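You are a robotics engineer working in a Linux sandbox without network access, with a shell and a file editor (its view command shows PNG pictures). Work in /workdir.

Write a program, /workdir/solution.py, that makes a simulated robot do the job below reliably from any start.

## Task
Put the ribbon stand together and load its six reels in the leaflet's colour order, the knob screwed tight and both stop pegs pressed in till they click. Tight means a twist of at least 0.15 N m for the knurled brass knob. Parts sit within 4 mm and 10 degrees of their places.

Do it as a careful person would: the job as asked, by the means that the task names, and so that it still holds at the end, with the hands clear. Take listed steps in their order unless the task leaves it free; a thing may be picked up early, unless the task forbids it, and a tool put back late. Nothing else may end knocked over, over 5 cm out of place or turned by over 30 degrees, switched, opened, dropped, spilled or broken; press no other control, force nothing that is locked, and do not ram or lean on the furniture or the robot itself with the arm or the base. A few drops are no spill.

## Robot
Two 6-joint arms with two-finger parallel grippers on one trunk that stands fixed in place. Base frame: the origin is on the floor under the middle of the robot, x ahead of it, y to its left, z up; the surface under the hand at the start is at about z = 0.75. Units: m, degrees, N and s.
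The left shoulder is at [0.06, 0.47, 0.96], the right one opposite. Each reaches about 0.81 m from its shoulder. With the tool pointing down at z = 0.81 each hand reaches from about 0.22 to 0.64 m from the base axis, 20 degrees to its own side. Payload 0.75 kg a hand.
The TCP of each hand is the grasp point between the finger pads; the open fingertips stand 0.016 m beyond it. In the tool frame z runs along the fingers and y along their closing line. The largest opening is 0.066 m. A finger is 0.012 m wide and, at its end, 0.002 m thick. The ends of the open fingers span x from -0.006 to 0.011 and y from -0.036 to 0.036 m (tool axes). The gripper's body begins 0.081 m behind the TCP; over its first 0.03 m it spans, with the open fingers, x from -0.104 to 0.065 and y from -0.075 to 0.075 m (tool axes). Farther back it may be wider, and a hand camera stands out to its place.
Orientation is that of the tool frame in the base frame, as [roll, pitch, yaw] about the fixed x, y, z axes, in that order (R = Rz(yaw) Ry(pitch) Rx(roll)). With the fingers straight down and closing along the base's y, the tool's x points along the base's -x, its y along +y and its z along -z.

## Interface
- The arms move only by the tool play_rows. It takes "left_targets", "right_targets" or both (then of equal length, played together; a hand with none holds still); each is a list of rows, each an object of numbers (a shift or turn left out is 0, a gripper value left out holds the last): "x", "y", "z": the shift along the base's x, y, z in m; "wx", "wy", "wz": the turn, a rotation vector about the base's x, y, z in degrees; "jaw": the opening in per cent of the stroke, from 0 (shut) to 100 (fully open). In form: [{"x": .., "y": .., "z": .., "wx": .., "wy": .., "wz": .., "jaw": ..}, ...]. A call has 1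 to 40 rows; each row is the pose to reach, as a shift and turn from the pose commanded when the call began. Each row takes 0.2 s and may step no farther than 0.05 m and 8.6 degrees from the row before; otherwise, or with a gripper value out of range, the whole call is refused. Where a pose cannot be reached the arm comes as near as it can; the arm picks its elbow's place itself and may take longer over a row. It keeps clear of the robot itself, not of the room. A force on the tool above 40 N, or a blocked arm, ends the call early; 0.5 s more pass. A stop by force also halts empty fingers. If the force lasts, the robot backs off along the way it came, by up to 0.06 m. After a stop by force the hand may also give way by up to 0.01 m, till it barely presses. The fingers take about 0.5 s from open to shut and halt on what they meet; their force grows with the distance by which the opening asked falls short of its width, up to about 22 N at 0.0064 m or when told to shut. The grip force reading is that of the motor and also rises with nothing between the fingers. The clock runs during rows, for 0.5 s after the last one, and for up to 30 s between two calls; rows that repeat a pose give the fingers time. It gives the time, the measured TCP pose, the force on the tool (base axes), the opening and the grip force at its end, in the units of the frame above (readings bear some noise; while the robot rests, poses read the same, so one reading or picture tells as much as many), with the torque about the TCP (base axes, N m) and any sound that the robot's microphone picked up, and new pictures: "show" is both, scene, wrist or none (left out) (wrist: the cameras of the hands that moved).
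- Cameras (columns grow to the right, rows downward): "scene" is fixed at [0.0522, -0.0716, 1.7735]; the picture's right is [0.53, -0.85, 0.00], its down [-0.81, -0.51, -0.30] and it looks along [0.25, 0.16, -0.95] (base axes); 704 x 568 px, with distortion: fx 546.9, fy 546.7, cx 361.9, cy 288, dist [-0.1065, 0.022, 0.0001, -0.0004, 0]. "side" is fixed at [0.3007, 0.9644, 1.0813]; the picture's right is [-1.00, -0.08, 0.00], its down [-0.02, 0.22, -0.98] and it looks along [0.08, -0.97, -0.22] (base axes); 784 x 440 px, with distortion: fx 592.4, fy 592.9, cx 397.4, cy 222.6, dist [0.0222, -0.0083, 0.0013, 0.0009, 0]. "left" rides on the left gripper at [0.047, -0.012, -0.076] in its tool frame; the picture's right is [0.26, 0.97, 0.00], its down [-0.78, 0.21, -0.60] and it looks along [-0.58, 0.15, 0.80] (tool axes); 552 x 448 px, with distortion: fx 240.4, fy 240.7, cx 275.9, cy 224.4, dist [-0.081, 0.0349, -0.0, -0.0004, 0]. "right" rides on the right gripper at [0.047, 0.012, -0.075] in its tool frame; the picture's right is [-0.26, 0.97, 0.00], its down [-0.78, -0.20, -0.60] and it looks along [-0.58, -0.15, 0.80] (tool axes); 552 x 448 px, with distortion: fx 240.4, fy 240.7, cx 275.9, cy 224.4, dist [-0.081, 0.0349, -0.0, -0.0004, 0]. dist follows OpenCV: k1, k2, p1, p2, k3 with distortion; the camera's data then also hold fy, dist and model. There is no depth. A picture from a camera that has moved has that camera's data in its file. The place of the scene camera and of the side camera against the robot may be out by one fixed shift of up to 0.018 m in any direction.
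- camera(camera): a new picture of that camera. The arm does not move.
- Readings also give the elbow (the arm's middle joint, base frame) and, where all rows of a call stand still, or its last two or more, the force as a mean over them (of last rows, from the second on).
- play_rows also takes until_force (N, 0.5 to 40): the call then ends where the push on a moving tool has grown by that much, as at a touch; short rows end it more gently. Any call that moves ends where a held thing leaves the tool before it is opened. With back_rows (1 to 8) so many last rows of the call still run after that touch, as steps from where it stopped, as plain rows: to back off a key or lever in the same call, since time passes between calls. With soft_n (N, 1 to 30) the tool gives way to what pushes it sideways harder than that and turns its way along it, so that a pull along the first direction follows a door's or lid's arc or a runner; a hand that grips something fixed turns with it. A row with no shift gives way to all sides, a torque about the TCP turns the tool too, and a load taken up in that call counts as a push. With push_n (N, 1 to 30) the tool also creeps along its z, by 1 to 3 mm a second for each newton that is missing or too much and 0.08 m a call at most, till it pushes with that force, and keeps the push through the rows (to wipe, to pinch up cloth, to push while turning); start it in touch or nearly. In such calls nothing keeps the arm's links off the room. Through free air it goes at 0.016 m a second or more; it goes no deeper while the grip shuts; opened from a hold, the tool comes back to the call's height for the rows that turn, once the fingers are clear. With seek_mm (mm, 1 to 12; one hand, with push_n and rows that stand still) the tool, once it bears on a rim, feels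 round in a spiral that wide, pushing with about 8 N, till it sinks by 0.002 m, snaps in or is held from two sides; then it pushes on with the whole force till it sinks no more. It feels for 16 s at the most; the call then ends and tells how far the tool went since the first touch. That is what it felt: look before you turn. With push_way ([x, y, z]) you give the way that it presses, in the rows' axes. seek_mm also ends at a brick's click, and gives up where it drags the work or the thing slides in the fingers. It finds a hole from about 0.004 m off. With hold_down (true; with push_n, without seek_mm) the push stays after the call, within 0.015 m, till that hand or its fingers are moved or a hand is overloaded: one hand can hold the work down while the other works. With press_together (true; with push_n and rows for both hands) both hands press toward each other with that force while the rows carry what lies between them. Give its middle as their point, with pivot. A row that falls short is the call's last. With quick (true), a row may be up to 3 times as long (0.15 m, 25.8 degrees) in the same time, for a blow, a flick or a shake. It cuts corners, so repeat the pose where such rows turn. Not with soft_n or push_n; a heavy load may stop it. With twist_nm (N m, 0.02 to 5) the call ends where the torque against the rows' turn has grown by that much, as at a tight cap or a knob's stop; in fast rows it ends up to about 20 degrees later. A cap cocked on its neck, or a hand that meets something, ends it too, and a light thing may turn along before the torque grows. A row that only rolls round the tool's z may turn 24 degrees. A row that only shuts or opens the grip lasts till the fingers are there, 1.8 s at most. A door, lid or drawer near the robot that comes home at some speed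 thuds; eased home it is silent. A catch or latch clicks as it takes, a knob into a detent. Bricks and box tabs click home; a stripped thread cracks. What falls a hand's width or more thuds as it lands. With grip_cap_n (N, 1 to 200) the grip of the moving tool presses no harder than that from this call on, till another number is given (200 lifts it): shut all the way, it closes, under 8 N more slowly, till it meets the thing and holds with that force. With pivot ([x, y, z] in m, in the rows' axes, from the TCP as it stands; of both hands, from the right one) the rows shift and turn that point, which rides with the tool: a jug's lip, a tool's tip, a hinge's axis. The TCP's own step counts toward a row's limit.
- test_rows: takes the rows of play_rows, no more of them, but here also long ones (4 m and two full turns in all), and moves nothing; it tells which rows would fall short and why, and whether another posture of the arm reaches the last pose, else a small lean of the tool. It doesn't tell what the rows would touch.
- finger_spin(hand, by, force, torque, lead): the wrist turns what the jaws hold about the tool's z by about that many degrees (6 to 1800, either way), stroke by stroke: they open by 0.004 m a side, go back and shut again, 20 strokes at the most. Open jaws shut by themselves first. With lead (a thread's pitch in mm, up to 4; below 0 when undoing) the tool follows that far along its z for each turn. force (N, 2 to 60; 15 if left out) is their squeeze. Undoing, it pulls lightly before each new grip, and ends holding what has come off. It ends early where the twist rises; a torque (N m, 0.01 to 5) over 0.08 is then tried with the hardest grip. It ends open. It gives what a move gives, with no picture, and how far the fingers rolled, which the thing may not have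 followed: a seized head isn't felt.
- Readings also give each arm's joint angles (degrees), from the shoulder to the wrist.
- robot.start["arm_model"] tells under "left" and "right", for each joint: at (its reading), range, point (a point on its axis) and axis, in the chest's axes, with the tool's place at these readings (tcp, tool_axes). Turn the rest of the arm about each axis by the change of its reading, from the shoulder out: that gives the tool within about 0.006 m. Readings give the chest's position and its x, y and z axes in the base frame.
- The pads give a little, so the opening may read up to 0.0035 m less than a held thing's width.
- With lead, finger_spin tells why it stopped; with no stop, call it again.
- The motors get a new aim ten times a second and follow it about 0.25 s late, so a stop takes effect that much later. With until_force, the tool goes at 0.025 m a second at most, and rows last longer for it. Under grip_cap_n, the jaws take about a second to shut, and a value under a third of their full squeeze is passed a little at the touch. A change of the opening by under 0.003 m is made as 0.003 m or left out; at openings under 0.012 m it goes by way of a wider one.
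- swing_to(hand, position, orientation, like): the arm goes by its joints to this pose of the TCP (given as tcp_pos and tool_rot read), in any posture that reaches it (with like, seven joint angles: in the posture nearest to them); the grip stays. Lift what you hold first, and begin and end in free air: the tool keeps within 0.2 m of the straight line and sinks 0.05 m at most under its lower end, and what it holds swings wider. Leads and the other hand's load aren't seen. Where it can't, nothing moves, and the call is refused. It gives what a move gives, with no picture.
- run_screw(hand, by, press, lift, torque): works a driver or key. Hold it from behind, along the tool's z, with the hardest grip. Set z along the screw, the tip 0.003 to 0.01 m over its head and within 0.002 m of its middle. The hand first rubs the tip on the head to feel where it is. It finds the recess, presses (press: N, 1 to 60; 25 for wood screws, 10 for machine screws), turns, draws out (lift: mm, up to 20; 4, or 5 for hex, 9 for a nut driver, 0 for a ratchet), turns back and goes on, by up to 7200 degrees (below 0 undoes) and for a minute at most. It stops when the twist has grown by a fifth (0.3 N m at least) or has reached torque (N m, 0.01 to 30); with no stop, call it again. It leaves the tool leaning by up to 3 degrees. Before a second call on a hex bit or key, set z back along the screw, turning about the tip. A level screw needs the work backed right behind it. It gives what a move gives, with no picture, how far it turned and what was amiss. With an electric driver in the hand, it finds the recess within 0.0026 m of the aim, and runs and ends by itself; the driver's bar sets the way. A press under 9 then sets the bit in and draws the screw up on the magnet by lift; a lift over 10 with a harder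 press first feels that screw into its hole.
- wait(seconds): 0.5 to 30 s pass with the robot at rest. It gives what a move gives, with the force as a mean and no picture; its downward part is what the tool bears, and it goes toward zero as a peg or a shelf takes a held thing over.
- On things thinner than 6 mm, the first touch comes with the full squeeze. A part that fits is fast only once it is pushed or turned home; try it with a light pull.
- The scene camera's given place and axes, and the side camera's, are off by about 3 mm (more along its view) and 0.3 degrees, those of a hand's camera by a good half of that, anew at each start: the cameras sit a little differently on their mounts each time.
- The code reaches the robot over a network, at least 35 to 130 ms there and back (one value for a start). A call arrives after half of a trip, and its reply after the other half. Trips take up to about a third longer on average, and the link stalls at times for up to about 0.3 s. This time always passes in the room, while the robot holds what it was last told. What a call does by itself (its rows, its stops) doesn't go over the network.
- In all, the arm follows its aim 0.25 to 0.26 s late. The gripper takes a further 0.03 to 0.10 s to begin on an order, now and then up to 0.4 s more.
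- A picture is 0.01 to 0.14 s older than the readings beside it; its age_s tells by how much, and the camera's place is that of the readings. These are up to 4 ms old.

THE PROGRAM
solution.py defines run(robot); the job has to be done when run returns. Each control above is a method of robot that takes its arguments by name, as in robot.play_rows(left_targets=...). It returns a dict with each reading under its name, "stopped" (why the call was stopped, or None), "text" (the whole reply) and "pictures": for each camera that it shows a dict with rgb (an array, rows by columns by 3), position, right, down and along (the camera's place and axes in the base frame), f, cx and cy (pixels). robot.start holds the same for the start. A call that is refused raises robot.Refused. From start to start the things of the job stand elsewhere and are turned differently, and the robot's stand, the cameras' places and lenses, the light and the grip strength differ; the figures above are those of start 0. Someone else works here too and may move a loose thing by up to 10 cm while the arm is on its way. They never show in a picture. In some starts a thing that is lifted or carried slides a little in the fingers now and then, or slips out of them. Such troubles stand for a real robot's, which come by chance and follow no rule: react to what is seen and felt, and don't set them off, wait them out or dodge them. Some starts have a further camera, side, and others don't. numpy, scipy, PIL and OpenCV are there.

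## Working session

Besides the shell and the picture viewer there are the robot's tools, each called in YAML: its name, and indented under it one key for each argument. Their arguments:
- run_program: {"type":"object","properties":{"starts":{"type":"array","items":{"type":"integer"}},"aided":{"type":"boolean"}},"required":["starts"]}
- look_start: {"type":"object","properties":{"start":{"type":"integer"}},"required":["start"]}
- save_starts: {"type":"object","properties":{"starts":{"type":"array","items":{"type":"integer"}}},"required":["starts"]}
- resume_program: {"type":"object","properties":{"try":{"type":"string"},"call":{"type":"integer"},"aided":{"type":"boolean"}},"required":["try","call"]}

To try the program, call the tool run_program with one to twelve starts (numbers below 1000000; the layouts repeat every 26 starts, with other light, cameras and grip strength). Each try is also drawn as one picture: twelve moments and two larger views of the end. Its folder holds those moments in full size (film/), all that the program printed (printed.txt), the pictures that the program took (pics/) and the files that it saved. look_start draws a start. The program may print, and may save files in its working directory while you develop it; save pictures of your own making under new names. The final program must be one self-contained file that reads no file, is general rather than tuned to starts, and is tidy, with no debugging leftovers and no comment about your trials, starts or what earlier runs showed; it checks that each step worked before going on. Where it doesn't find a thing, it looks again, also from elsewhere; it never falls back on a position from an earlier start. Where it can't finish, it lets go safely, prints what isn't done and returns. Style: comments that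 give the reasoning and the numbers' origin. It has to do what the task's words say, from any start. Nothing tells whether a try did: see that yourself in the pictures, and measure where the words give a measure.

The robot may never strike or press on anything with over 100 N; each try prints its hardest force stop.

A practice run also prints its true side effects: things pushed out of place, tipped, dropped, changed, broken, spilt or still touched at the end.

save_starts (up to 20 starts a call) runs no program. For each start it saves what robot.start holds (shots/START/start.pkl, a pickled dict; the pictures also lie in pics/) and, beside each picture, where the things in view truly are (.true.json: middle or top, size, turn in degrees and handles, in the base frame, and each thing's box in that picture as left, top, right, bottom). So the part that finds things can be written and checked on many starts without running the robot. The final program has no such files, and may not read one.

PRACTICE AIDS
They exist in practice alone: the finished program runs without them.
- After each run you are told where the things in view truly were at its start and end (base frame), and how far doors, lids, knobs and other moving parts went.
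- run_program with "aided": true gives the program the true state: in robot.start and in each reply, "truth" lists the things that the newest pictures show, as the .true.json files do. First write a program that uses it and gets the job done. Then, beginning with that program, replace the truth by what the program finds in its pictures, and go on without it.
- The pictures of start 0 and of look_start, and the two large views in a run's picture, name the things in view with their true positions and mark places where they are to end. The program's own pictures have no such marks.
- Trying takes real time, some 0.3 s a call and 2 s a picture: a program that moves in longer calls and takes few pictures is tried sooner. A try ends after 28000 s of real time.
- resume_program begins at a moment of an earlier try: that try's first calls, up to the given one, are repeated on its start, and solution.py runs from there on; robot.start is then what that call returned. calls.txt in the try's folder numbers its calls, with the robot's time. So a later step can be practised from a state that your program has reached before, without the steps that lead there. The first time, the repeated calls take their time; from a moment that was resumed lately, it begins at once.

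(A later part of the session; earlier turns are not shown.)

```bash
cd /workdir; cat src/c_parts.py src/e_arm.py
```

```text
# ---------------------------------------------------------------------------
# The kit's parts and the robot's fingers, as measured in close pictures.
# ---------------------------------------------------------------------------
TABLE = 0.75
PLATE_TOP = 0.023   # the plate stands on 3 mm feet
SEAT = 0.115        # top of the post, above the table
STUD_TOP = 0.141
HUB_HEIGHT = 0.016
BAR_AXIS = SEAT + HUB_HEIGHT / 2
BAR_END, PEG_HOLE, ROD_RADIUS = 0.113, 0.104, 0.006
REEL_PLACES = (0.028, 0.0545, 0.081)    # from the bar's middle, to scale off the leaflet's view from above
REEL_RADIUS, REEL_WIDTH, BORE_RADIUS = 0.027, 0.024, 0.0065
KNOB_RADIUS, KNOB_HEIGHT = 0.0109, 0.0168
PEG_RADIUS, PEG_HEAD, PEG_PIN = 0.0065, 0.0157, 0.0104
PEG_TIP = vec(0, 0, -PEG_HEAD / 2 - PEG_PIN)


def stand_shape():
    """Origin under the post on the table, x along the plate, the label toward -y."""
    shape = Shape()
    shape.box((-0.0996, -0.0495, 0.0035), (0.0996, 0.0495, PLATE_TOP), "walnut")
    shape.box((-0.0119, -0.0169, PLATE_TOP), (0.0119, 0.0169, SEAT), "walnut")
    shape.box((-0.0119, -0.0169, SEAT), (0.0119, -0.011, SEAT + 0.006), "walnut")
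    shape.box((-0.0119, 0.011, SEAT), (0.0119, 0.0169, SEAT + 0.006), "walnut")
    shape.patch((0, -0.035, PLATE_TOP), (0.0405, 0, 0), (0, 0.0072, 0), UP, -LIGHTER)
    shape.patch((0, -0.0495, 0.013), (0.0405, 0, 0), (0, 0, 0.007), vec(0, -1, 0), -LIGHTER)
    return shape.rod(2, (0, 0, SEAT), STUD_TOP - SEAT, 0.0028, "steel", rims=(1,))


def bar_shape():
    """Origin in the middle of the hub, x along the bar, z along its holes."""
    shape = Shape().box((-0.013, -0.010, -HUB_HEIGHT / 2), (0.013, 0.010, HUB_HEIGHT / 2), "beech")
    for end in (-1, 1):
        # Each arm ends in a 3 mm chamfer; a thinner stub stands for it.
        shape.rod(0, (0.013 if end > 0 else -0.110, 0, 0), 0.097, ROD_RADIUS, "beech", rims=())
        shape.rod(0, (0.110 if end > 0 else -BAR_END, 0, 0), 0.003, 0.0037, "beech", rims=(int(end > 0),), sides=False)
        shape.ring((end * PEG_HOLE, 0, ROD_RADIUS - 0.0001), 2, 1, 0.0018, LIGHTER)
    shape.ring((0, 0, HUB_HEIGHT / 2), 2, 1, 0.0032, LIGHTER)
    return shape


def reel_shape():
    """Origin in the middle, z along the bore. Each white flange bears a ring in the ribbon's colour."""
    shape = Shape().rod(2, (0, 0, -REEL_WIDTH / 2), REEL_WIDTH, REEL_RADIUS, "card", rims=(), sides=False)
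    rings = ((REEL_RADIUS, ANY_STEP), (0.02275, LIGHTER), (0.013, -LIGHTER), (BORE_RADIUS, LIGHTER))
    for face, (radius, step) in product((-1, 1), rings):
        shape.ring((0, 0, face * REEL_WIDTH / 2), 2, face, radius, step)
    return shape


def knob_shape():
    """Origin in the middle, the closed end toward +z."""
    return Shape(0.0012).rod(2, (0, 0, -KNOB_HEIGHT / 2), KNOB_HEIGHT, KNOB_RADIUS, "brass", rounded=0.0003)


def peg_shape():
    """Origin in the middle of the head, the pin toward -z."""
    shape = Shape(0.001).rod(2, (0, 0, -PEG_HEAD / 2), PEG_HEAD, PEG_RADIUS, "walnut", rounded=0.0003)
    return shape.rod(2, PEG_TIP, PEG_PIN, 0.00185, "steel", rims=(0,), rounded=0.0002)


def block_shape():
    """The kit's spare block with two holes, which stays where it is. Origin in the middle."""
    shape = Shape().box((-0.04, -0.015, -0.008), (0.04, 0.015, 0.008), "beech")
    for end in (-1, 1):
        shape.ring((end * 0.025, 0, 0.008), 2, 1, 0.0018, LIGHTER)
    return shape


# One finger as two convex pieces: x, distance outward of half the opening, z (tool axes).
# The inner faces toe in by 5 degrees, so the grip lies near the tips, 4 mm off the tool's z axis.
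FINGER_BLADE = np.array([(-0.0004, 0, 0.016), (0.0094, 0, 0.016), (-0.0004, 0.002, 0.016), (0.0094, 0.002, 0.016),
                         (-0.024, 0.006, -0.053), (0.0215, 0.005, -0.036), (-0.024, 0.024, -0.053),
                         (0.0215, 0.021, -0.036), (0.0165, 0.012, -0.015)])
FINGER_ROOT = np.array([(x, y, z) for y in (0.006, 0.024) for x, z in (
    (0.021, -0.036), (0.029, -0.044), (0.032, -0.054), (0.029, -0.062), (-0.020, -0.080), (-0.024, -0.053))])


def on_finger(points, sign, width):
    return np.asarray(points) * (1, sign, 1) + (0, sign * width / 2, 0)


def finger_outline(width):
    """The fingers' straight edges that a hand camera sees dark against the table."""
    shape = Shape(0.001)
    for sign in (-1, 1):
        back, front, heel, outer, shin = on_finger(
            [(-0.0004, 0, 0.016), (0.0094, 0, 0.016), (-0.0164, 0.0041, -0.030),
             (0.0088, 0.0018, 0.0135), (0.0165, 0.0114, -0.015)], sign, width)
        face = vec(0.5, -0.4 * sign, -0.7)
        shape.line(back + 0.05 * (heel - back), heel, face, vec(-1, -sign, 0), LIGHTER)
        shape.line(back + 0.1 * (front - back), back + 0.9 * (front - back), face, UP, LIGHTER)
        shape.line(outer + (0.0012, 0, 0), shin, face, vec(1, 0, 0), LIGHTER)
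    return shape


def finger_mask(picture, mount, width):
    """The pixels that the fingers cover, with 3 px to spare."""
    mask = np.zeros(picture.hidden.shape, np.uint8)
    for sign in (-1, 1):
        for piece in (FINGER_BLADE, FINGER_ROOT):
            corners = apply(inv(mount), on_finger(piece, sign, width))
            share = np.linspace(0, 1, 5)[:, None, None, None]
            points = (share * corners[:, None] + (1 - share) * corners[None]).reshape(-1, 3)
            hull = cv2.convexHull(np.rint(picture.project(points[points[:, 2] > 0.004])).astype(np.int32))
            cv2.fillConvexPoly(mask, hull, 1)
    return cv2.dilate(mask, cv2.getStructuringElement(cv2.MORPH_ELLIPSE, (7, 7))) > 0


# ---------------------------------------------------------------------------
# How each kind of part lies on the table, and how it may be taken from there.
# ---------------------------------------------------------------------------
# Colours as log(R/G), log(B/G) and log brightness, each less the table's. Brass may glint.
TONES = dict(purple=[(0.29, 0.75, -0.5)], blue=[(-0.38, 0.55, -0.25)], green=[(-0.42, -0.34, -0.35)],
             yellow=[(0.08, -0.6, 0.15)], pink=[(0.27, 0.1, 0.1)], red=[(1.03, 0.09, -0.6)],
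             walnut=[(0.34, -0.22, -0.6)], beech=[(0.25, -0.36, -0.09)],
             brass=[(0.29, -1.04, -0.5), (0.1, -0.6, 0.3), (0.05, -0.15, 0.55)])
RIBBONS = ("purple", "blue", "green", "yellow", "pink", "red")
ALL_ROUND = tuple(range(0, 360, 15))
LYING = frame((-1, 0, 0), UP)       # a round part on its side, its -z end toward +x


class Hold(namedtuple("Hold", "part cost final")):
    """`part` is the part's pose in tool axes. Only a `final` hold suits the way onto the stand."""

    def near(self, part):
        distance, angle = gap(self.part, part)
        return distance < 0.005 and angle < 8.0


def tool_turn(direction, tilt=0.0, lean=0.0):
    """The fingers down, then tilted toward `direction` (camera low) and leant across it."""
    return rot_z(direction) @ rot_y(-tilt) @ rot_x(lean) @ np.diag([-1.0, 1.0, -1.0])


class Rest:
    """One way to lie on the table, at yaw 0.

    From above it shows as a `blob` (length, width, height). A search tries `turns` of the
    blob's yaw; `spins` are the yaws at which the part is the same as before.
    """

    def __init__(self, turn, height, blob, turns=(0,), spins=(0,)):
        self.pose, self.blob, self.turns, self.spins = pose(turn, (0, 0, height)), blob, turns, spins
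        self.holds = []

    def at(self, x, y, yaw):
        return pose(rot_z(yaw), np.stack(np.broadcast_arrays(x, y, TABLE), -1)) @ self.pose

    def taken(self, directions, tilts, lowest, final=False, cost=0.0, lean=0.0, across=0.004, height=None):
        """Add holds, the earlier tilts preferred, whose fingertips stay `lowest` above the table.

        The part's middle (or its point at `height`) lies at tool x = `across`, at most 8 mm into the fingers.
        """
        point = self.pose[:3, 3] if height is None else vec(0, 0, height)
        for direction, (rank, tilt) in product(directions, enumerate(tilts)):
            R = tool_turn(direction, tilt, lean)
            dip = min((FINGER_BLADE[:2, 0] - across) * R[2, 0])
            depth = max(0.008, FINGER_BLADE[0, 2] + (point[2] + dip - lowest) / R[2, 2])
            tool = pose(R, point - R @ (across, 0, depth))
            self.holds.append(Hold(inv(tool) @ self.pose, cost + 0.15 * rank, final))
        return self


# `widths` are the openings that a good grip reads, `opening` is the one to approach with,
# and `share` is the least share of its edges that a picture must show to count.
Kind = namedtuple("Kind", "shape rests widths opening share", defaults=([None], None, None, 0.4))

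# The camera or its bracket meets the table at tilts past 48 and -42 degrees.
STAND = Kind(stand_shape(), [
    Rest(None, 0.0, (0.2, 0.1, PLATE_TOP), turns=(0, 180))
    .taken((90, -90), (45, 30, 60, 72, -45, -60, -72, 80), 0, height=0.095)
    .taken((0, 180), (45, 30, 60, 72, -45, -60, -72, 80), 0, height=0.095, cost=0.3)
    .taken((90, -90), (72, 60, -72), 0, height=0.065, cost=1.0)], (0.020, 0.036), 0.06, 0.35)

# The fingertips must stay above the post's cheeks, which reach 6 mm up the hub.
BAR = Kind(bar_shape(), [
    Rest(None, HUB_HEIGHT / 2, (0.226, 0.012, 0.012), spins=(0, 180))
    .taken((0,), (0, 12, -12, 24, -24, 36, -36), 0.0075, True)
    .taken((0,), (0, 12, -12, 24, -24), 0.005, cost=0.5, lean=14)
    .taken((0,), (0, 12, -12, 24, -24), 0.005, cost=0.5, lean=-14)], (0.016, 0.024), 0.032, 0.4)

# The knob is screwed by rolling the wrist, so it lies on the tool's axis, the fingertips well above the hub.
KNOB = Kind(knob_shape(), [
    Rest(None, KNOB_HEIGHT / 2, (0.02, 0.02, 0.014), spins=ALL_ROUND)
    .taken((0,), (0,), 0.006, True, across=0.001)
    .taken((0,), (0, 15, 30, -15, 42, -30), 0.003)], (0.0185, 0.024), 0.038, 0.45)

# Reels and pegs go on with the tool turned by a right angle and the camera on top. The more
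# they were tilted when taken, the higher the arm then stays above the table.
REEL = Kind(reel_shape(), [
    Rest(None, REEL_WIDTH / 2, (0.042, 0.042, REEL_WIDTH), spins=ALL_ROUND)
    .taken((0,), (28, 20, 36), 0.0028, True)
    .taken((0,), (0, -20, 43, -34), 0.0028, cost=0.2)], (0.049, 0.056), 0.066, 0.5)

PEG = Kind(peg_shape(), [
    Rest(LYING, PEG_RADIUS, (0.014, 0.014, 0.008), turns=tuple(range(0, 360, 30)))
    .taken((0,), (20, 28, 12, 36), 0.0024, True, across=0.0045)
    .taken((0, 180), (20, 0, 32, -20, 43, -34), 0.0024, cost=0.2, across=0.0045)
    .taken((25, -25, 155, -155), (20, 32, 43), 0.0024, cost=3.0, across=0.0045)], (0.009, 0.021), 0.028, 0.4)

# The room that the stand takes once it is loaded.
LOADED = Kind(stand_shape().rod(0, (-BAR_END, 0, BAR_AXIS), 2 * BAR_END, REEL_RADIUS, "card"))

BLOCK = Kind(block_shape(), [Rest(None, 0.008, (0.08, 0.03, 0.016), spins=(0, 180))])


class Thing:
    """One part: where it is, and what carries it (nothing, an arm or another part)."""

    def __init__(self, name, kind, colour=None, place=None):
        self.name, self.kind, self.shape, self.colour = name, kind, kind.shape, colour
        self.rest, self.carrier, self.local = kind.rests[0], None, place
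        self.missing = False

    @property
    def known(self):
        return self.local is not None and not self.missing

    @property
    def pose(self):
        return self.local if self.carrier is None else self.carrier.pose @ self.local

    def put(self, T, carrier=None):
        self.carrier, self.local = carrier, T if carrier is None else inv(carrier.pose) @ T

    def rides(self, carrier):
        return self.carrier is carrier or (isinstance(self.carrier, Thing) and self.carrier.rides(carrier))

    def levelled(self, T, pivot=(0, 0, 0)):
        """T turned about its own point `pivot` till it lies as the part rests."""
        return turned(T, turn_onto(T[:3, :3] @ self.rest.pose[2, :3], UP), pivot)

    def yaw(self):
        return float(bearing(self.pose[:3, :3] @ self.rest.pose[0, :3]))


# ---------------------------------------------------------------------------
# Keeping clear: the arm as balls among the things' shapes.
# ---------------------------------------------------------------------------
class Trouble(Exception):
    """A step did not work; the caller may look again and retry."""


class Refusal(Trouble):
    """The robot would not take a call; nothing has moved."""


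class Obstacles:
    """Things to keep clear of, and a map of how far each cell of the table lies from unknown clutter."""

    def __init__(self, things, clutter):
        self.bodies, self.clutter = [(thing.shape, thing.pose) for thing in things], clutter

    def clearance(self, centres, radii):
        """The room round each ball, counted up to 5 cm."""
        points, radii = centres.reshape(-1, 3), np.broadcast_to(radii, centres.shape[:-1]).ravel()
        room = np.full(len(points), 0.05)
        for shape, T in self.bodies:
            near = np.flatnonzero(np.linalg.norm(points - T[:3, 3], axis=1) < shape.size + 0.05 + radii)
            room[near] = np.minimum(room[near], shape.distance(apply(inv(T), points[near])) - radii[near])
        return room.reshape(centres.shape[:-1])

    def crowding(self, centres, radii):
        """How deep each ball is in the clutter, if that is 5 cm high."""
        above = np.maximum(centres[..., 2] - TABLE - 0.05, 0)
        return np.maximum(radii + 0.005 - np.hypot(self.clutter[cell_of(centres)], above), 0)


# The robot refuses to come nearer to its own platform than this box.
PLATFORM = Kind(Shape().box((-0.2, -0.6, 0.0), (0.187, 0.6, 0.842), "steel", edges=False))

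FINGER_BALLS = np.array([(0.004, 0.002, 0.012, 0.004), (0.004, 0.003, 0.003, 0.007), (0.003, 0.006, -0.011, 0.011),
                         (0.009, 0.012, -0.028, 0.011), (-0.006, 0.012, -0.028, 0.011),
                         (0.016, 0.014, -0.052, 0.017), (-0.008, 0.014, -0.052, 0.017), (0.0, 0.014, -0.072, 0.02)])


def gripper_balls(hand, width):
    """Fingers, rail, body, wrist, the small camera (+x) and the big bracket (-x), in tool axes."""
    fingers = [np.column_stack([on_finger(FINGER_BALLS[:, :3], sign, width), FINGER_BALLS[:, 3]]) for sign in (-1, 1)]
    lens = -0.012 * SIDE[hand]
    body = [(0.0, y, -0.098, 0.021) for y in (-0.057, -0.028, 0.0, 0.028, 0.057)] + [
        (-0.005, -0.02, -0.125, 0.033), (-0.005, 0.02, -0.125, 0.033), (-0.005, 0, -0.16, 0.036), (0, 0, -0.2, 0.045),
        (0.052, lens, -0.082, 0.015), (0.033, lens, -0.088, 0.009), (-0.045, 0, -0.135, 0.018),
        (-0.087, -0.009, -0.116, 0.02), (-0.087, 0.009, -0.116, 0.02), (-0.07, 0, -0.135, 0.024)]
    return np.vstack(fingers + [body])


def moved_balls(T, balls):
    """The centres of balls carried by one pose or many."""
    return balls[:, :3] @ np.swapaxes(T[..., :3, :3], -1, -2) + T[..., None, :3, 3]


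# ---------------------------------------------------------------------------
# One arm. Its joints read true but for a fixed offset each, which the pictures reveal;
# all poses here are true ones.
# ---------------------------------------------------------------------------
< truncated lines 298-331 >
...ef pose(self):
        return self.tool()

    def margins(self, T):
        """The readings at which the tool is at T, and how far each lies inside its range.

        Under 15 degrees of wrist bend the robot might flip the wrist; a nearly straight elbow
        (at 11 degrees) can't be steered outward.
        """
        q = wrap(inverse(self.hand, T) - self.offset)
        low = np.maximum(JOINT_LOW, (-180, -180, 18 - self.offset[2], -180, 11, -180))
        return q, np.minimum(q - low, JOINT_HIGH - q)

    def posture(self, T, margin=2.0):
        q, margins = self.margins(T)
        return q if margins.min() > margin else None

    def balls(self, q, width, load=np.zeros((0, 4))):
        """Centres and radii: the fingers first, then the gripper, its load and the forearm."""
        T, elbow, wrist = forward(self.hand, q + self.offset)
        hand = np.vstack([gripper_balls(self.hand, width), load])
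        forearm = wrist[..., None, :] + FOREARM_BALLS[:, :1] * (elbow - wrist)[..., None, :]
        return np.concatenate([moved_balls(T, hand), forearm], -2), np.concatenate([hand[:, 3], FOREARM_BALLS[:, 1]])

    def off_platform(self, q, width):
        """The room to the platform as the robot reckons it, which is without the offsets."""
        centres, radii = self.balls(q - self.offset, width)
        return (PLATFORM.shape.distance(centres) - radii).min(-1)

    def strain(self, runs, width, obstacles):
        """How awkward each run of tool poses is, from 0 up; infinite where it can't be done.

        A joint within 25 degrees of its end costs up to 2, and so does a gap of under 15 mm.
        """
        q, margins = self.margins(runs)
        # The last 10 degrees of the elbow give only 5 mm of reach; they are kept for corrections.
        margins = margins.min(-2) - (0, 0, 10, 0, 3, 0)
        cost = 2 * (np.maximum(1 - margins / 25, 0) ** 2).sum(-1) + 0.3 * ((q[..., 3::2] / (120, 180)) ** 2).sum(-1).max(-1)
        cost[(margins.min(-1) < 4) | (np.ptp(q, axis=-2).max(-1) > 90)] = np.inf
        able = np.isfinite(cost)
        centres, radii = self.balls(q[able], width)
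        over_table = (centres[..., 2] - radii - TABLE)[..., 2 * len(FINGER_BALLS):]
        room = np.minimum(obstacles.clearance(centres, radii).min((1, 2)), over_table.min((1, 2)))
        room = np.minimum(room, self.off_platform(q[able], width).min(1))
        cost[able] += np.where(room > 0.001, 2 * np.maximum(1 - room / 0.015, 0) ** 2, np.inf)
        cost[able] += 300 * obstacles.crowding(centres, radii).max((1, 2))
        return cost

    def band(self, q):
        """Command minus reading (degrees) at which each joint starts to turn down and up.

        The joints are springs with dry friction. At the shoulder, sag and friction grow
        with how far out the elbow and the wrist are; the figures are from small test moves.
        """
        _, elbow, wrist = forward(self.hand, q)
        out_elbow, out_wrist = (norm((p - shoulder(self.hand))[:2]) for p in (elbow, wrist))
        return self.bias + np.array([(-0.14, -0.4 - 4.7 * out_wrist, -0.78, -0.18, -0.28, -0.2),
                                     (0.14, 0.15 - 2.4 * out_elbow, 0.18, 0.22, 0.20, 0.22)])

    def aims(self, postures):
        """The commands that lead the joints through these postures, each dead band taken up."""
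        q, slack, commands = self.q.copy(), self.aim - self.q, []
        for goal in postures:
            low, high = self.band(goal)
            moves = np.abs(goal - q) > 0.1
            slack = np.clip(np.where(moves, np.where(goal > q, high, low), slack), low, high)
            q = np.where(moves, goal, q)
            commands.append(q + slack)
        return commands

    def play(self, commands, jaw=None, **options):
        """One call of rows through the commanded postures."""
        start = forward(self.hand, self.aim)[0]
        rows = []
        for command in commands:
            T = forward(self.hand, command)[0]
            values = np.concatenate([T[:3, 3] - start[:3, 3], rotvec(T[:3, :3] @ start[:3, :3].T)])
            rows.append(dict(zip(("x", "y", "z", "wx", "wy", "wz"), map(float, values))))
            if jaw is not None:
                rows[-1]["jaw"] = float(np.clip(100 * jaw / STROKE, 0, 100))
        reply = self.cell.call("play_rows", **{self.hand + "_targets": rows}, **options)
        self.aim = commands[-1]
        if reply["stopped"]:
            self.relax()
        return reply

    def swing(self, command):
        """Command a posture outright. Rows leave each joint some 0.2 degrees off its aim, this 0.05."""
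        T = forward(self.hand, command)[0]
        angles = Rotation.from_matrix(T[:3, :3]).as_euler("xyz", degrees=True)
        try:
            reply = self.cell.call("swing_to", hand=self.hand, position=T[:3, 3].tolist(),
                                   orientation=angles.tolist(), like=np.insert(command, 2, 0.0).tolist())
        except Refusal:
            return self.play([command] * 2)
        self.aim = command
        if reply["stopped"]:
            self.aim = self.q + self.band(self.q).mean(0)
            raise Trouble(f"the {self.hand} arm was stopped: {reply['stopped']}")
        return reply

    def relax(self):
        """Command the present posture, so that the arm bears on nothing."""
        self.swing(self.q + self.band(self.q).mean(0))

    def follow(self, postures, jaw=None, rest=1, **options):
        """Go through the postures, a row each, and stand for `rest` more rows."""
        commands = []
        for command in self.aims(postures):
            last = commands[-1] if commands else self.aim
            distance, angle = gap(forward(self.hand, last)[0], forward(self.hand, command)[0])
            parts = int(max(distance / 0.045, angle / 8.0)) + 1
            commands += [last + (command - last) * (k + 1) / parts for k in range(parts)]
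        commands += [commands[-1]] * rest
        # A row's turn is counted from the call's start, so no call may turn the tool half a turn.
        for first in range(0, len(commands), 21):
            reply = self.play(commands[first:first + 21], jaw, **options)
            if reply["stopped"]:
                raise Trouble(f"the {self.hand} arm was stopped: {reply['stopped']}")
        return reply

    def line(self, A, B, step, margin=1.0):
        """Postures along the straight way from pose A to pose B, or None if it leaves the arm's range."""
        distance, angle = gap(A, B)
        count = int(max(distance / step, angle / 4.0)) + 1
        postures = [self.posture(between(A, B, (k + 1) / count), margin) for k in range(count)]
        if any(q is None for q in postures) or any(np.abs(a - b).max() > 60 for a, b in zip(postures, postures[1:])):
            return None
        return postures

    def glide(self, T, step=0.008, **options):
        """Go straight to T, `step` m a row."""
        postures = self.line(self.tool(), T, step)
        if postures is None or np.abs(postures[0] - self.q).max() > 60:
            raise Trouble(f"the {self.hand} arm can't go straight to its goal")
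        return self.follow(postures, **options)

    def stroke(self, T, tip, way, length):
        """A joint step that takes tool point `tip` `length` along `way` and turns every joint by a sure amount.

        A joint that hardly turns may rest anywhere in its dead band, so the tool may tilt
        by a degree about the tip to give each joint something to do.
        """
        q = self.posture(T, 0.0)
        now, probes = self.tool(q), [self.tool(q + 0.01 * d) for d in np.eye(6)]
        J = np.array([np.concatenate([apply(P, tip) - apply(now, tip), rotvec(P[:3, :3] @ now[:3, :3].T)])
                      for P in probes]).T / 0.01
        turns = np.random.default_rng(0).normal(0, 1, (400, 3))
        turns /= np.linalg.norm(turns, axis=1)[:, None]
        steps = np.linalg.solve(J, np.column_stack([np.tile(way * length, (400, 1)), turns]).T).T
        return steps[np.argmax((np.abs(steps[:, :5]) / (0.15, 0.25, 0.3, 0.45, 0.35)).min(1))]

    def settle(self, T, tip=GRIP, way=-UP, within=0.0005, along=0.0015, tries=5):
        """Bring tool point `tip` to its place at pose T, to `within` across `way` and `along` along it.

        The arm backs off 5 mm and comes in along `way`. Friction then holds every joint back
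        by the same amount each time (to 0.25 mm at the hand), so each miss corrects the next run.
        """
        if self.posture(T, 1.0) is None:
            raise Trouble(f"the {self.hand} arm can't reach its goal")
        step = self.stroke(T, tip, way, 0.004)
        if gap(self.tool(), T)[0] > 0.008 or gap(self.tool(), T)[1] > 4.0:
            self.glide(shifted(T, -0.005 * way), rest=0)
        for attempt in range(tries):
            q = self.posture(T, 0.0)
            low, high = self.band(q)
            self.swing(q - 1.3 * step + np.where(step > 0, low, high))
            self.swing(q + np.where(step > 0, high, low))
            self.bias[(step > 0).astype(int), np.arange(6)] += (0.9 if attempt == 0 else 0.6) * (q - self.q)
            self.bias = np.clip(self.bias, -1.5, 1.5)
            miss = apply(T, tip) - apply(self.tool(), tip)
            if norm(np.cross(miss, way)) < within and abs(miss @ way) < along:
                return True
        return False

    def set_jaw(self, width, rows=3, **options):
        return self.play([self.aim] * rows, jaw=width, **options)

    def roll(self, angle, step, **options):
        """Turn the last joint alone by `angle`, `step` degrees a row; a stop ends it."""
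        count = math.ceil(abs(angle) / step)
        commands = [self.aim + vec(0, 0, 0, 0, 0, angle * (k + 1) / count) for k in range(count)]
        for first in range(0, count, int(170 / step)):
            reply = self.play(commands[first:first + int(170 / step)], **options)
            if reply["stopped"]:
                break
        return reply

    def withdraw(self):
        way_out, self.way_out = self.way_out, None
        for share in (1.0, 0.6, 0.3) if way_out is not None else ():
            if self.line(self.pose, between(self.pose, way_out, share), 0.008):
                return self.glide(between(self.pose, way_out, share))

    def route(self, goal, obstacles, width, load):
        """Postures that lead to the goal posture with 15 mm of room, or as much as the two ends have."""
        def room(postures):
            centres, radii = self.balls(np.array(postures), width, load)
            least = np.minimum(obstacles.clearance(centres, radii), centres[..., 2] - radii - TABLE - 0.015).min(-1)
            return np.minimum(least, self.off_platform(np.array(postures), width))

        def clear(corners):
            postures = []
            for a, b in zip(corners, corners[1:]):
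                count = int(max(np.abs(b - a)[:3].sum() / 2.0, np.abs(b - a)[3:].sum() / 6.0)) + 1
                postures += [a + (b - a) * (k + 1) / count for k in range(count)]
            ramp = 0.001 * np.arange(len(postures))
            return np.all(room(postures) > np.minimum(np.minimum(ends[0] + ramp, ends[1] + ramp[::-1]), 0.015))

        def raised(q, lift):
            # Drawing the shoulder back lifts the hand; the wrist makes up for it.
            return np.clip(q + (0, -lift, 0, 0, lift * math.cos(math.radians(q[3])), 0),
                           np.maximum(JOINT_LOW + 5, (-180, -180, 25, -180, 15, -180)), JOINT_HIGH - 5)

        def options():
            straight = self.line(self.tool(), self.tool(goal), 0.02) if len(load) else None
            if straight and np.abs(straight[0] - self.q).max() < 30:
                yield straight[:-1]
            for a, b in ((0, 0), (8, 0), (0, 8), (8, 8), (16, 0), (0, 16), (16, 8), (8, 16), (16, 16), (25, 25)):
                yield [raised(self.q, a)] * (a > 0) + [raised(goal, b)] * (b > 0)
            generator = np.random.default_rng(0)
            for _ in range(400):
                yield [raised(q + generator.normal(0, 1, 6) * (10, 0, 12, 12, 12, 15), generator.uniform(5, 35))
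                       for q in (self.q, goal)]

        ends = room([self.q, goal]) - 0.002
        for vias in options():
            if clear([self.q] + vias + [goal]):
                return [self.q] + vias + [goal]
        raise Trouble(f"the {self.hand} arm finds no free way")

    def travel(self, goal, obstacles, load, jaw=None):
        """Go to a posture round the obstacles, easing in at the end."""
        corners = self.route(goal, obstacles, max(self.width, jaw or 0.0), load)
        postures = []
        for a, b in zip(corners, corners[1:]):
            length = max(np.abs(b - a) / (5.0, 5.0, 7.0, 7.0, 8.0, 12.0))
            count = int(max(length, gap(self.tool(a), self.tool(b))[1] / 7.0)) + 1
            shares = (np.arange(count) + 1) / count
            if b is goal:
                shares = np.concatenate([shares[:-1], 1 - vec(0.4, 0.1, 0) / count])
            postures += [a + (b - a) * share for share in shares]
        self.bias *= 0.5
        self.follow(postures, jaw)
        if np.abs(self.q - goal).max() > 8.0:
            raise Trouble(f"the {self.hand} arm did not get where it was sent")

    def look(self):
        """A picture of the hand's camera, with its true place and the fingers masked."""
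        picture = Picture(self.cell.call("camera", camera=self.hand)["pictures"][self.hand])
        picture.q, picture.opening = self.q, self.width
        return self.place(picture)

    def place(self, picture):
        picture.place, picture.table = self.tool(picture.q) @ self.mount, self.table
        picture.hidden = finger_mask(picture, self.mount, picture.opening)
        return picture

    def find_mount(self, pictures):
        """Where the camera truly sits, from the open fingers' outline; it may be 8 mm out along its view."""
        outline, spread = finger_outline(self.width), vec(0.05, 0.05, 0.05, 0.003, 0.003, 0.005)
        # The lightest of all views has the fingers on a light ground; cutting off the dark tones
        # wipes out the edges between their own faces.
        lightest = np.max([picture.rgb for picture in pictures], axis=0)
        flat = pictures[0].showing(np.maximum(lightest, 0.5 * np.percentile(lightest, 75)))
        rough = max((fit_shape(flat, outline, inv(shifted(self.given_mount, (0, y, z))), spread, (10, 7, 4, 3),
                               prior=inv(self.given_mount))
                     for y in (-0.003, 0.0, 0.003) for z in (-0.005, 0.0, 0.005)), key=lambda fit: fit.share)
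        fits = [fit_shape(picture.showing(picture.rgb), outline, rough.X, spread, (2, 2), prior=inv(self.given_mount))
                for picture in pictures]
        places = [inv(fit.X)[:3, 3] for fit in fits if fit.share > 0.7]
        if places:
            self.mount = pose(self.given_mount[:3, :3], np.median(places, axis=0))
        return bool(places)
```

```bash
cd /workdir; sed -n 58,100p src/e_arm.py; cat src/f_cell.py
```

```text
# One arm. Its joints read true but for a fixed offset each, which the pictures reveal;
# all poses here are true ones.
# ---------------------------------------------------------------------------
STROKE = 0.066
GRIP = vec(0.004, 0.0, 0.012)     # the middle of the pads' ends, in tool axes
FOREARM_BALLS = np.array([(0.15, 0.047), (0.3, 0.04), (0.5, 0.025), (0.7, 0.03), (1.0, 0.045)])  # share, radius
PARKED = vec(-20, -15, 100, 0, 85, 0)     # swung out to its own side, out of the scene camera's view of the parts


class Arm:
    def __init__(self, cell, hand, start):
        self.cell, self.hand = cell, hand
        self.offset = np.zeros(6)
        self.table = None       # the table's colour in this hand's camera
        self.way_out = None     # the pose in free air that the hand can go straight back to from its work
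        self.read(start)
        # `aim` is the posture last commanded; `bias` is how far the dead bands' edges lie off their usual place.
        self.bias = np.zeros((2, 6))
        self.aim = self.q + self.band(self.q).mean(0)
        self.given_mount = inv(forward(hand, self.q)[0]) @ Picture(start["pictures"][hand]).place
        self.mount = self.given_mount

    def read(self, reply):
        self.width = reply[self.hand + "_grip_width"]
        self.torque = np.array(reply[self.hand + "_wrist_torque"], float)
        self.q = np.delete(np.array(reply[self.hand + "_joint angles"], float), 2)
        turn = Rotation.from_euler("xyz", reply[self.hand + "_tool_rot"], degrees=True).as_matrix()
        # The angles read to 0.1 degree (1 mm at the hand), the pose to 0.1 mm: take the angles from it.
        q = inverse(self.hand, pose(turn, reply[self.hand + "_tcp_pos"]))
        if np.abs(q - self.q).max() < 3.0:
            self.q = q

    def tool(self, q=None):
        return forward(self.hand, (self.q if q is None else q) + self.offset)[0]

    @property
    def pose(self):
        return self.tool()

    def margins(self, T):
        """The readings at which the tool is at T, and how far each lies inside its range.

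        Under 15 degrees of wrist bend the robot might flip the wrist; a nearly straight elbow
# ---------------------------------------------------------------------------
# The work cell: the link to the robot, and what is known of the things in it.
# ---------------------------------------------------------------------------
# Hand poses (for the left; x, y, z, turn, tilt, way of tilt) that show the table from all
# sides and turn every joint a good deal, so that their offsets can be told apart.
VIEWS = ((0.30, 0.30, 0.96, -25, 0, 0), (0.27, 0.08, 0.95, 0, 25, -30), (0.47, 0.18, 0.97, -165, 0, 0),
         (0.45, 0.28, 0.96, -100, 30, -90), (0.42, 0.20, 0.96, 90, 55, -90))


class Moved(Trouble):
    """A part was seen, but not where it was expected."""


class Cell:
    def __init__(self, robot):
        self.robot = robot
        self.arms = [Arm(self, hand, robot.start) for hand in SIDE]
        self.stand, self.bar = Thing("stand", STAND, "walnut"), Thing("cross bar", BAR, "beech")
        self.knob, self.block = Thing("knob", KNOB, "brass"), Thing("spare block", BLOCK, "beech")
        self.reels = {colour: Thing(f"{colour} reel", REEL, colour) for colour in RIBBONS}
        self.pegs = [Thing("stop peg", PEG, "walnut") for _ in range(2)]
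        # Large and telling things come first; each that is found is ruled out for the next.
        self.parts = [self.stand, *self.reels.values(), self.bar, self.block, self.knob, *self.pegs]
        self.leaflet, self.platform = Thing("leaflet", LEAFLET), Thing("platform", PLATFORM, place=np.eye(4))
        self.order = None
        self.scene_error = np.eye(4)
        # How far each cell lies from anything but bare table, and from unknown things.
        self.bare = np.zeros(CELLS.shape[:2])
        self.clutter = np.ones(CELLS.shape[:2])

    def call(self, control, **arguments):
        try:
            reply = getattr(self.robot, control)(**arguments)
        except self.robot.Refused as refusal:
            raise Refusal(f"{control} was refused: {refusal}") from None
        if "left_tcp_pos" in reply:
            for arm in self.arms:
                arm.read(reply)
        return reply

    def known(self, *but):
        """The things whose place is known, but for those named."""
        return [thing for thing in (self.platform, self.leaflet, *self.parts)
                if thing.known and not any(thing is other for other in but)]

    def held(self, arm):
        return next((part for part in self.parts if part.carrier is arm), None)

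    def obstacles(self, *but, also=()):
        """All known things but those named and those that a hand carries."""
        return Obstacles([thing for thing in (*self.known(*but), *also) if not any(map(thing.rides, self.arms))],
                         self.clutter)

    def loose(self):
        """The parts that lie on the table and are still to go on the stand."""
        return [part for part in self.known(self.stand) if part.kind.opening and part.carrier is None]

    def travel(self, arm, q, jaw=None):
        load = [np.column_stack([moved_balls(inv(arm.pose) @ part.pose, part.shape.balls), part.shape.balls[:, 3]])
                for part in self.parts if part.rides(arm)]
        arm.travel(q, self.obstacles(), np.vstack(load + [np.zeros((0, 4))]), jaw)

    def park(self, arm):
        if np.abs(arm.q - PARKED).max() > 5.0:
            self.travel(arm, PARKED)

    def move(self, arm, T, jaw=None):
        """Send a hand to a pose in free air. Only one arm works at a time, so they never meet."""
        for other in self.arms:
            if other is not arm:
                self.park(other)
        q = arm.posture(T)
        if q is None:
            raise Trouble(f"the {arm.hand} arm can't reach its goal")
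        self.travel(arm, q, jaw)

    # -- Looking from afar --------------------------------------------------
    def scene_picture(self):
        for arm in self.arms:
            self.park(arm)
        picture = Picture(self.call("camera", camera="scene")["pictures"]["scene"])
        picture.place = picture.place @ self.scene_error
        picture.table = table_colour([picture])
        return picture

    def tour(self, arm, lift=0.0):
        """Pictures from the five views, each raised till the hand has 4 cm of room."""
        side = SIDE[arm.hand]
        for x, y, z, turn, tilt, way in VIEWS:
            T = pose(rot(np.cross(heading(side * way), UP) * tilt) @ tool_turn(side * turn), (x, side * y, z + lift))
            for _ in range(6):
                if self.obstacles(self.platform).clearance(*arm.balls(arm.margins(T)[0], STROKE)).min() < 0.04:
                    T = shifted(T, 0.01 * UP)
            if arm.posture(T) is not None:
                self.move(arm, T, None if self.held(arm) else STROKE)
                yield arm.look()

    def find(self, picture, part):
        """Look for a part all over the table, in the way that it lay before and then in all others."""
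        fit = (search(picture, part, self.known(part), [part.rest])
               or search(picture, part, self.known(part), [rest for rest in part.kind.rests if rest is not part.rest]))
        if fit:
            before = part.local
            part.rest, part.missing = fit.rest, False
            part.put(part.levelled(fit.pose))
            # Reels may hide the stand's label by now, and nobody turns the stand right round.
            if part is self.stand and self.bar.rides(part) and before[:3, 0] @ part.pose[:3, 0] < 0:
                part.put(turned(part.pose, rot_z(180)))
        return bool(fit)

    def survey(self, picture=None):
        """Bring the places of all loose parts up to date, and map the free table."""
        picture = picture or self.scene_picture()
        if self.order is None:
            self.order, self.leaflet.local = read_leaflet(picture) or (None, None)
        loose = [part for part in self.parts if part.carrier is None]
        for part in loose:
            if part.known:
                fit = fit_thing(picture, part, [part.pose], ON_TABLE, 0.0, self.known(part))
                part.missing = (fit.share < 0.6 or gap(fit.pose, part.pose)[0] > 0.008
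                                or colour_match(picture, part, fit.pose) < 0.15)
        for part in loose:
            if not part.known:
                self.find(picture, part)
        self.map_table(picture)

    def map_table(self, picture):
        colours, shown = top_view(picture, 0.0)
        tone = tones(cv2.GaussianBlur(colours, (0, 0), 1.0), picture.table)
        parts = [part for part in self.known(self.platform, self.leaflet) if not any(map(part.rides, self.arms))]
        # The parts stand on bare table; 8 mm round them belong to their blurred edges.
        under_parts = ndimage.binary_dilation(covered(picture, parts), iterations=4)
        lit = shown & (tone[..., 2] > -1.0)
        bare = (lit & (greyness(tone) > 0.3)) | under_parts
        self.bare = GRID * ndimage.distance_transform_edt(ndimage.binary_closing(bare, iterations=2))
        clutter = ndimage.binary_opening(lit & ~bare, iterations=3)
        self.clutter = GRID * ndimage.distance_transform_edt(~clutter)

    def require(self, *parts):
        """Make sure that the parts and the leaflet are found; the hands look where the scene camera can't."""
        def wanting():
            return [thing for thing in (self.leaflet, *parts) if not thing.known]

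        for arm in self.arms:
            for picture in self.tour(arm) if wanting() and arm.table is not None else ():
                if self.order is None:
                    self.order, self.leaflet.local = read_leaflet(picture) or (None, None)
                for part in parts:
                    if not part.known:
                        self.find(picture, part)
                if not wanting():
                    break
        if wanting():
            raise Trouble(f"the {wanting()[0].name} is not to be seen")

    # -- The joints' offsets ------------------------------------------------
    def calibrate(self):
        """Find each joint's offset, each hand camera's seat and the scene camera's error.

        All three cameras look at the same parts; the errors are those that make them agree.
        """
        scene = self.scene_picture()
        self.survey(scene)
        views = []
        for arm in self.arms:
            pictures = list(self.tour(arm))
            if not arm.find_mount(pictures):
                raise Trouble(f"the {arm.hand} camera does not make out its fingers")
            arm.table = table_colour(pictures)
            views += [(arm, picture) for picture in pictures]
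        given = scene.place @ inv(self.scene_error)
        for rough in (True, False):
            marks = self.landmarks(scene, None, False)
            for arm, picture in views:
                marks += self.landmarks(arm.place(picture), arm, rough)
            misses = self.adjust(marks, given)
            scene.place = given @ self.scene_error
            for part in self.parts:
                part.missing = True
            self.survey(scene)
        for arm in self.arms:
            agreeing = {id(mark.picture) for mark, miss in zip(marks, misses) if mark.arm is arm and miss < 2.5}
            if len(agreeing) < 3:
                raise Trouble(f"the {arm.hand} camera does not agree with the others")

    def landmarks(self, picture, arm, rough):
        """Where the picture shows the reels' middles and two points each of the bar and the stand."""
        marks = []
        for part in (self.stand, self.bar, *self.reels.values()):
            if not part.known:
                continue
            if rough:
                fit = search(picture, part, self.known(part), [part.rest], ROUGH, within=0.09)
            else:
                fit = fit_thing(picture, part, [part.pose], ON_TABLE * (2, 2, 1, 1, 1, 3), 0.01, self.known(part))
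            if fit and fit.share > 0.7 and fit.amount > (25 if part.kind is REEL else 60):
                way = np.sign(fit.pose[:3, 0] @ part.pose[:3, 0])
                for x in (0.0,) if part.kind is REEL else (-0.07, 0.07):
                    marks.append(Landmark((part.name, x), apply(part.pose, (x, 0, 0))[:2], part.rest.pose[2, 3],
                                          arm, picture, apply(fit.X, (way * x, 0, 0))))
        return marks

    def adjust(self, marks, given):
        """Solve for the errors and the landmarks' places together; gives each sighting's miss in its own scatter."""
        keys = list(dict.fromkeys(mark.key for mark in marks))
        places = np.array([next(mark.place for mark in marks if mark.key == key) for key in keys])
        # Joints read up to 6 degrees out; the scene camera sits 0.3 degrees and up to 2 cm off.
        scatter = np.concatenate([np.full(12, 3.0), np.radians(np.full(3, 0.3)), np.full(3, 0.012)])

        def misses(values):
            rows = []
            for mark in marks:
                if mark.arm is None:
                    camera = twist(given, values[12:18])
                else:
                    offset = values[:12].reshape(2, 6)[self.arms.index(mark.arm)]
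                    camera = forward(mark.arm.hand, mark.picture.q + offset)[0] @ mark.arm.mount
                point = np.append(values[18:].reshape(-1, 2)[keys.index(mark.key)], TABLE + mark.height)
                miss = frame(mark.seen, (1, 0, 0)).T @ ((point - camera[:3, 3]) @ camera[:3, :3] - mark.seen)
                # Across its ray a sighting is good to 2 mm; along it, it rests on the apparent size.
                rows.append(miss / (0.002, 0.002, 0.002 + 6 * norm(mark.seen) ** 2 / mark.picture.f))
            return np.array(rows)

        def residuals(values, weights):
            return np.concatenate([(misses(values) * weights[:, None]).ravel(), values[:18] / scatter])

        values = np.concatenate([arm.offset for arm in self.arms] + [np.zeros(6), places.ravel()])
        weights = np.ones(len(marks))
        # Wrong sightings lose their weight step by step.
        for leeway in (8.0, 4.0, 2.5, 2.5):
            values = least_squares(residuals, values, args=(weights,), x_scale="jac", max_nfev=8).x
            sizes = np.linalg.norm(misses(values), axis=1)
            weights = 1 / (1 + (sizes / leeway) ** 2)
        for arm, offset in zip(self.arms, values[:12].reshape(2, 6)):
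            arm.offset = offset
        self.scene_error = twist(np.eye(4), values[12:18])
        return sizes

    # -- Looking closely ----------------------------------------------------
    def watch(self, picture, part, reach, pivot=(0, 0, 0)):
        """Take a loose part's place from a close picture, seeking it as far as `reach`; a plan bears half of that."""
        before = part.pose
        # From afar a peg's pin can be mistaken for its shadow.
        turns = (0, 180) if part.kind is PEG and reach > 0.01 else (0,)
        fit = fit_thing(picture, part, [turned(before, rot_z(turn)) for turn in turns], ON_TABLE, reach, self.known(part))
        if fit.share > part.kind.share and (part.kind is STAND or colour_match(picture, part, fit.pose) > 0.1):
            part.put(part.levelled(fit.pose, pivot))
            distance, angle = gap(part.pose, before)
            if distance < reach / 2 + 0.004 and angle < 25.0:
                return
        else:
            part.missing = True
        raise Moved(f"the {part.name} is not where it was")

    def check_grip(self, arm):
        part = self.held(arm)
        if not part.kind.widths[0] < arm.width < part.kind.widths[1]:
            part.put(part.pose)
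            part.missing = True
            raise Trouble(f"the {part.name} is not in the fingers")

    def measure_hold(self, arm, picture):
        """Find how the part lies in the fingers, since it may slide; tells whether the picture shows it."""
        self.check_grip(arm)
        part = self.held(arm)
        # A peg is so small that the margin round the fingers would hide most of it.
        view = picture.showing(picture.rgb) if part.kind is PEG else picture
        for slack in (1, 3):
            guesses = [part.pose] + [turned(part.pose, rot(arm.pose[:3, 1] * turn)) for turn in (-15, 15) * (slack > 1)]
            fit = fit_thing(view, part, guesses, slack * IN_HAND, 0.003 * (slack - 1), self.known(part), arm.pose[:3, :3])
            if fit.share > part.kind.share:
                part.put(fit.pose, arm)
                return True
        return False


Landmark = namedtuple("Landmark", "key place height arm picture seen")
```

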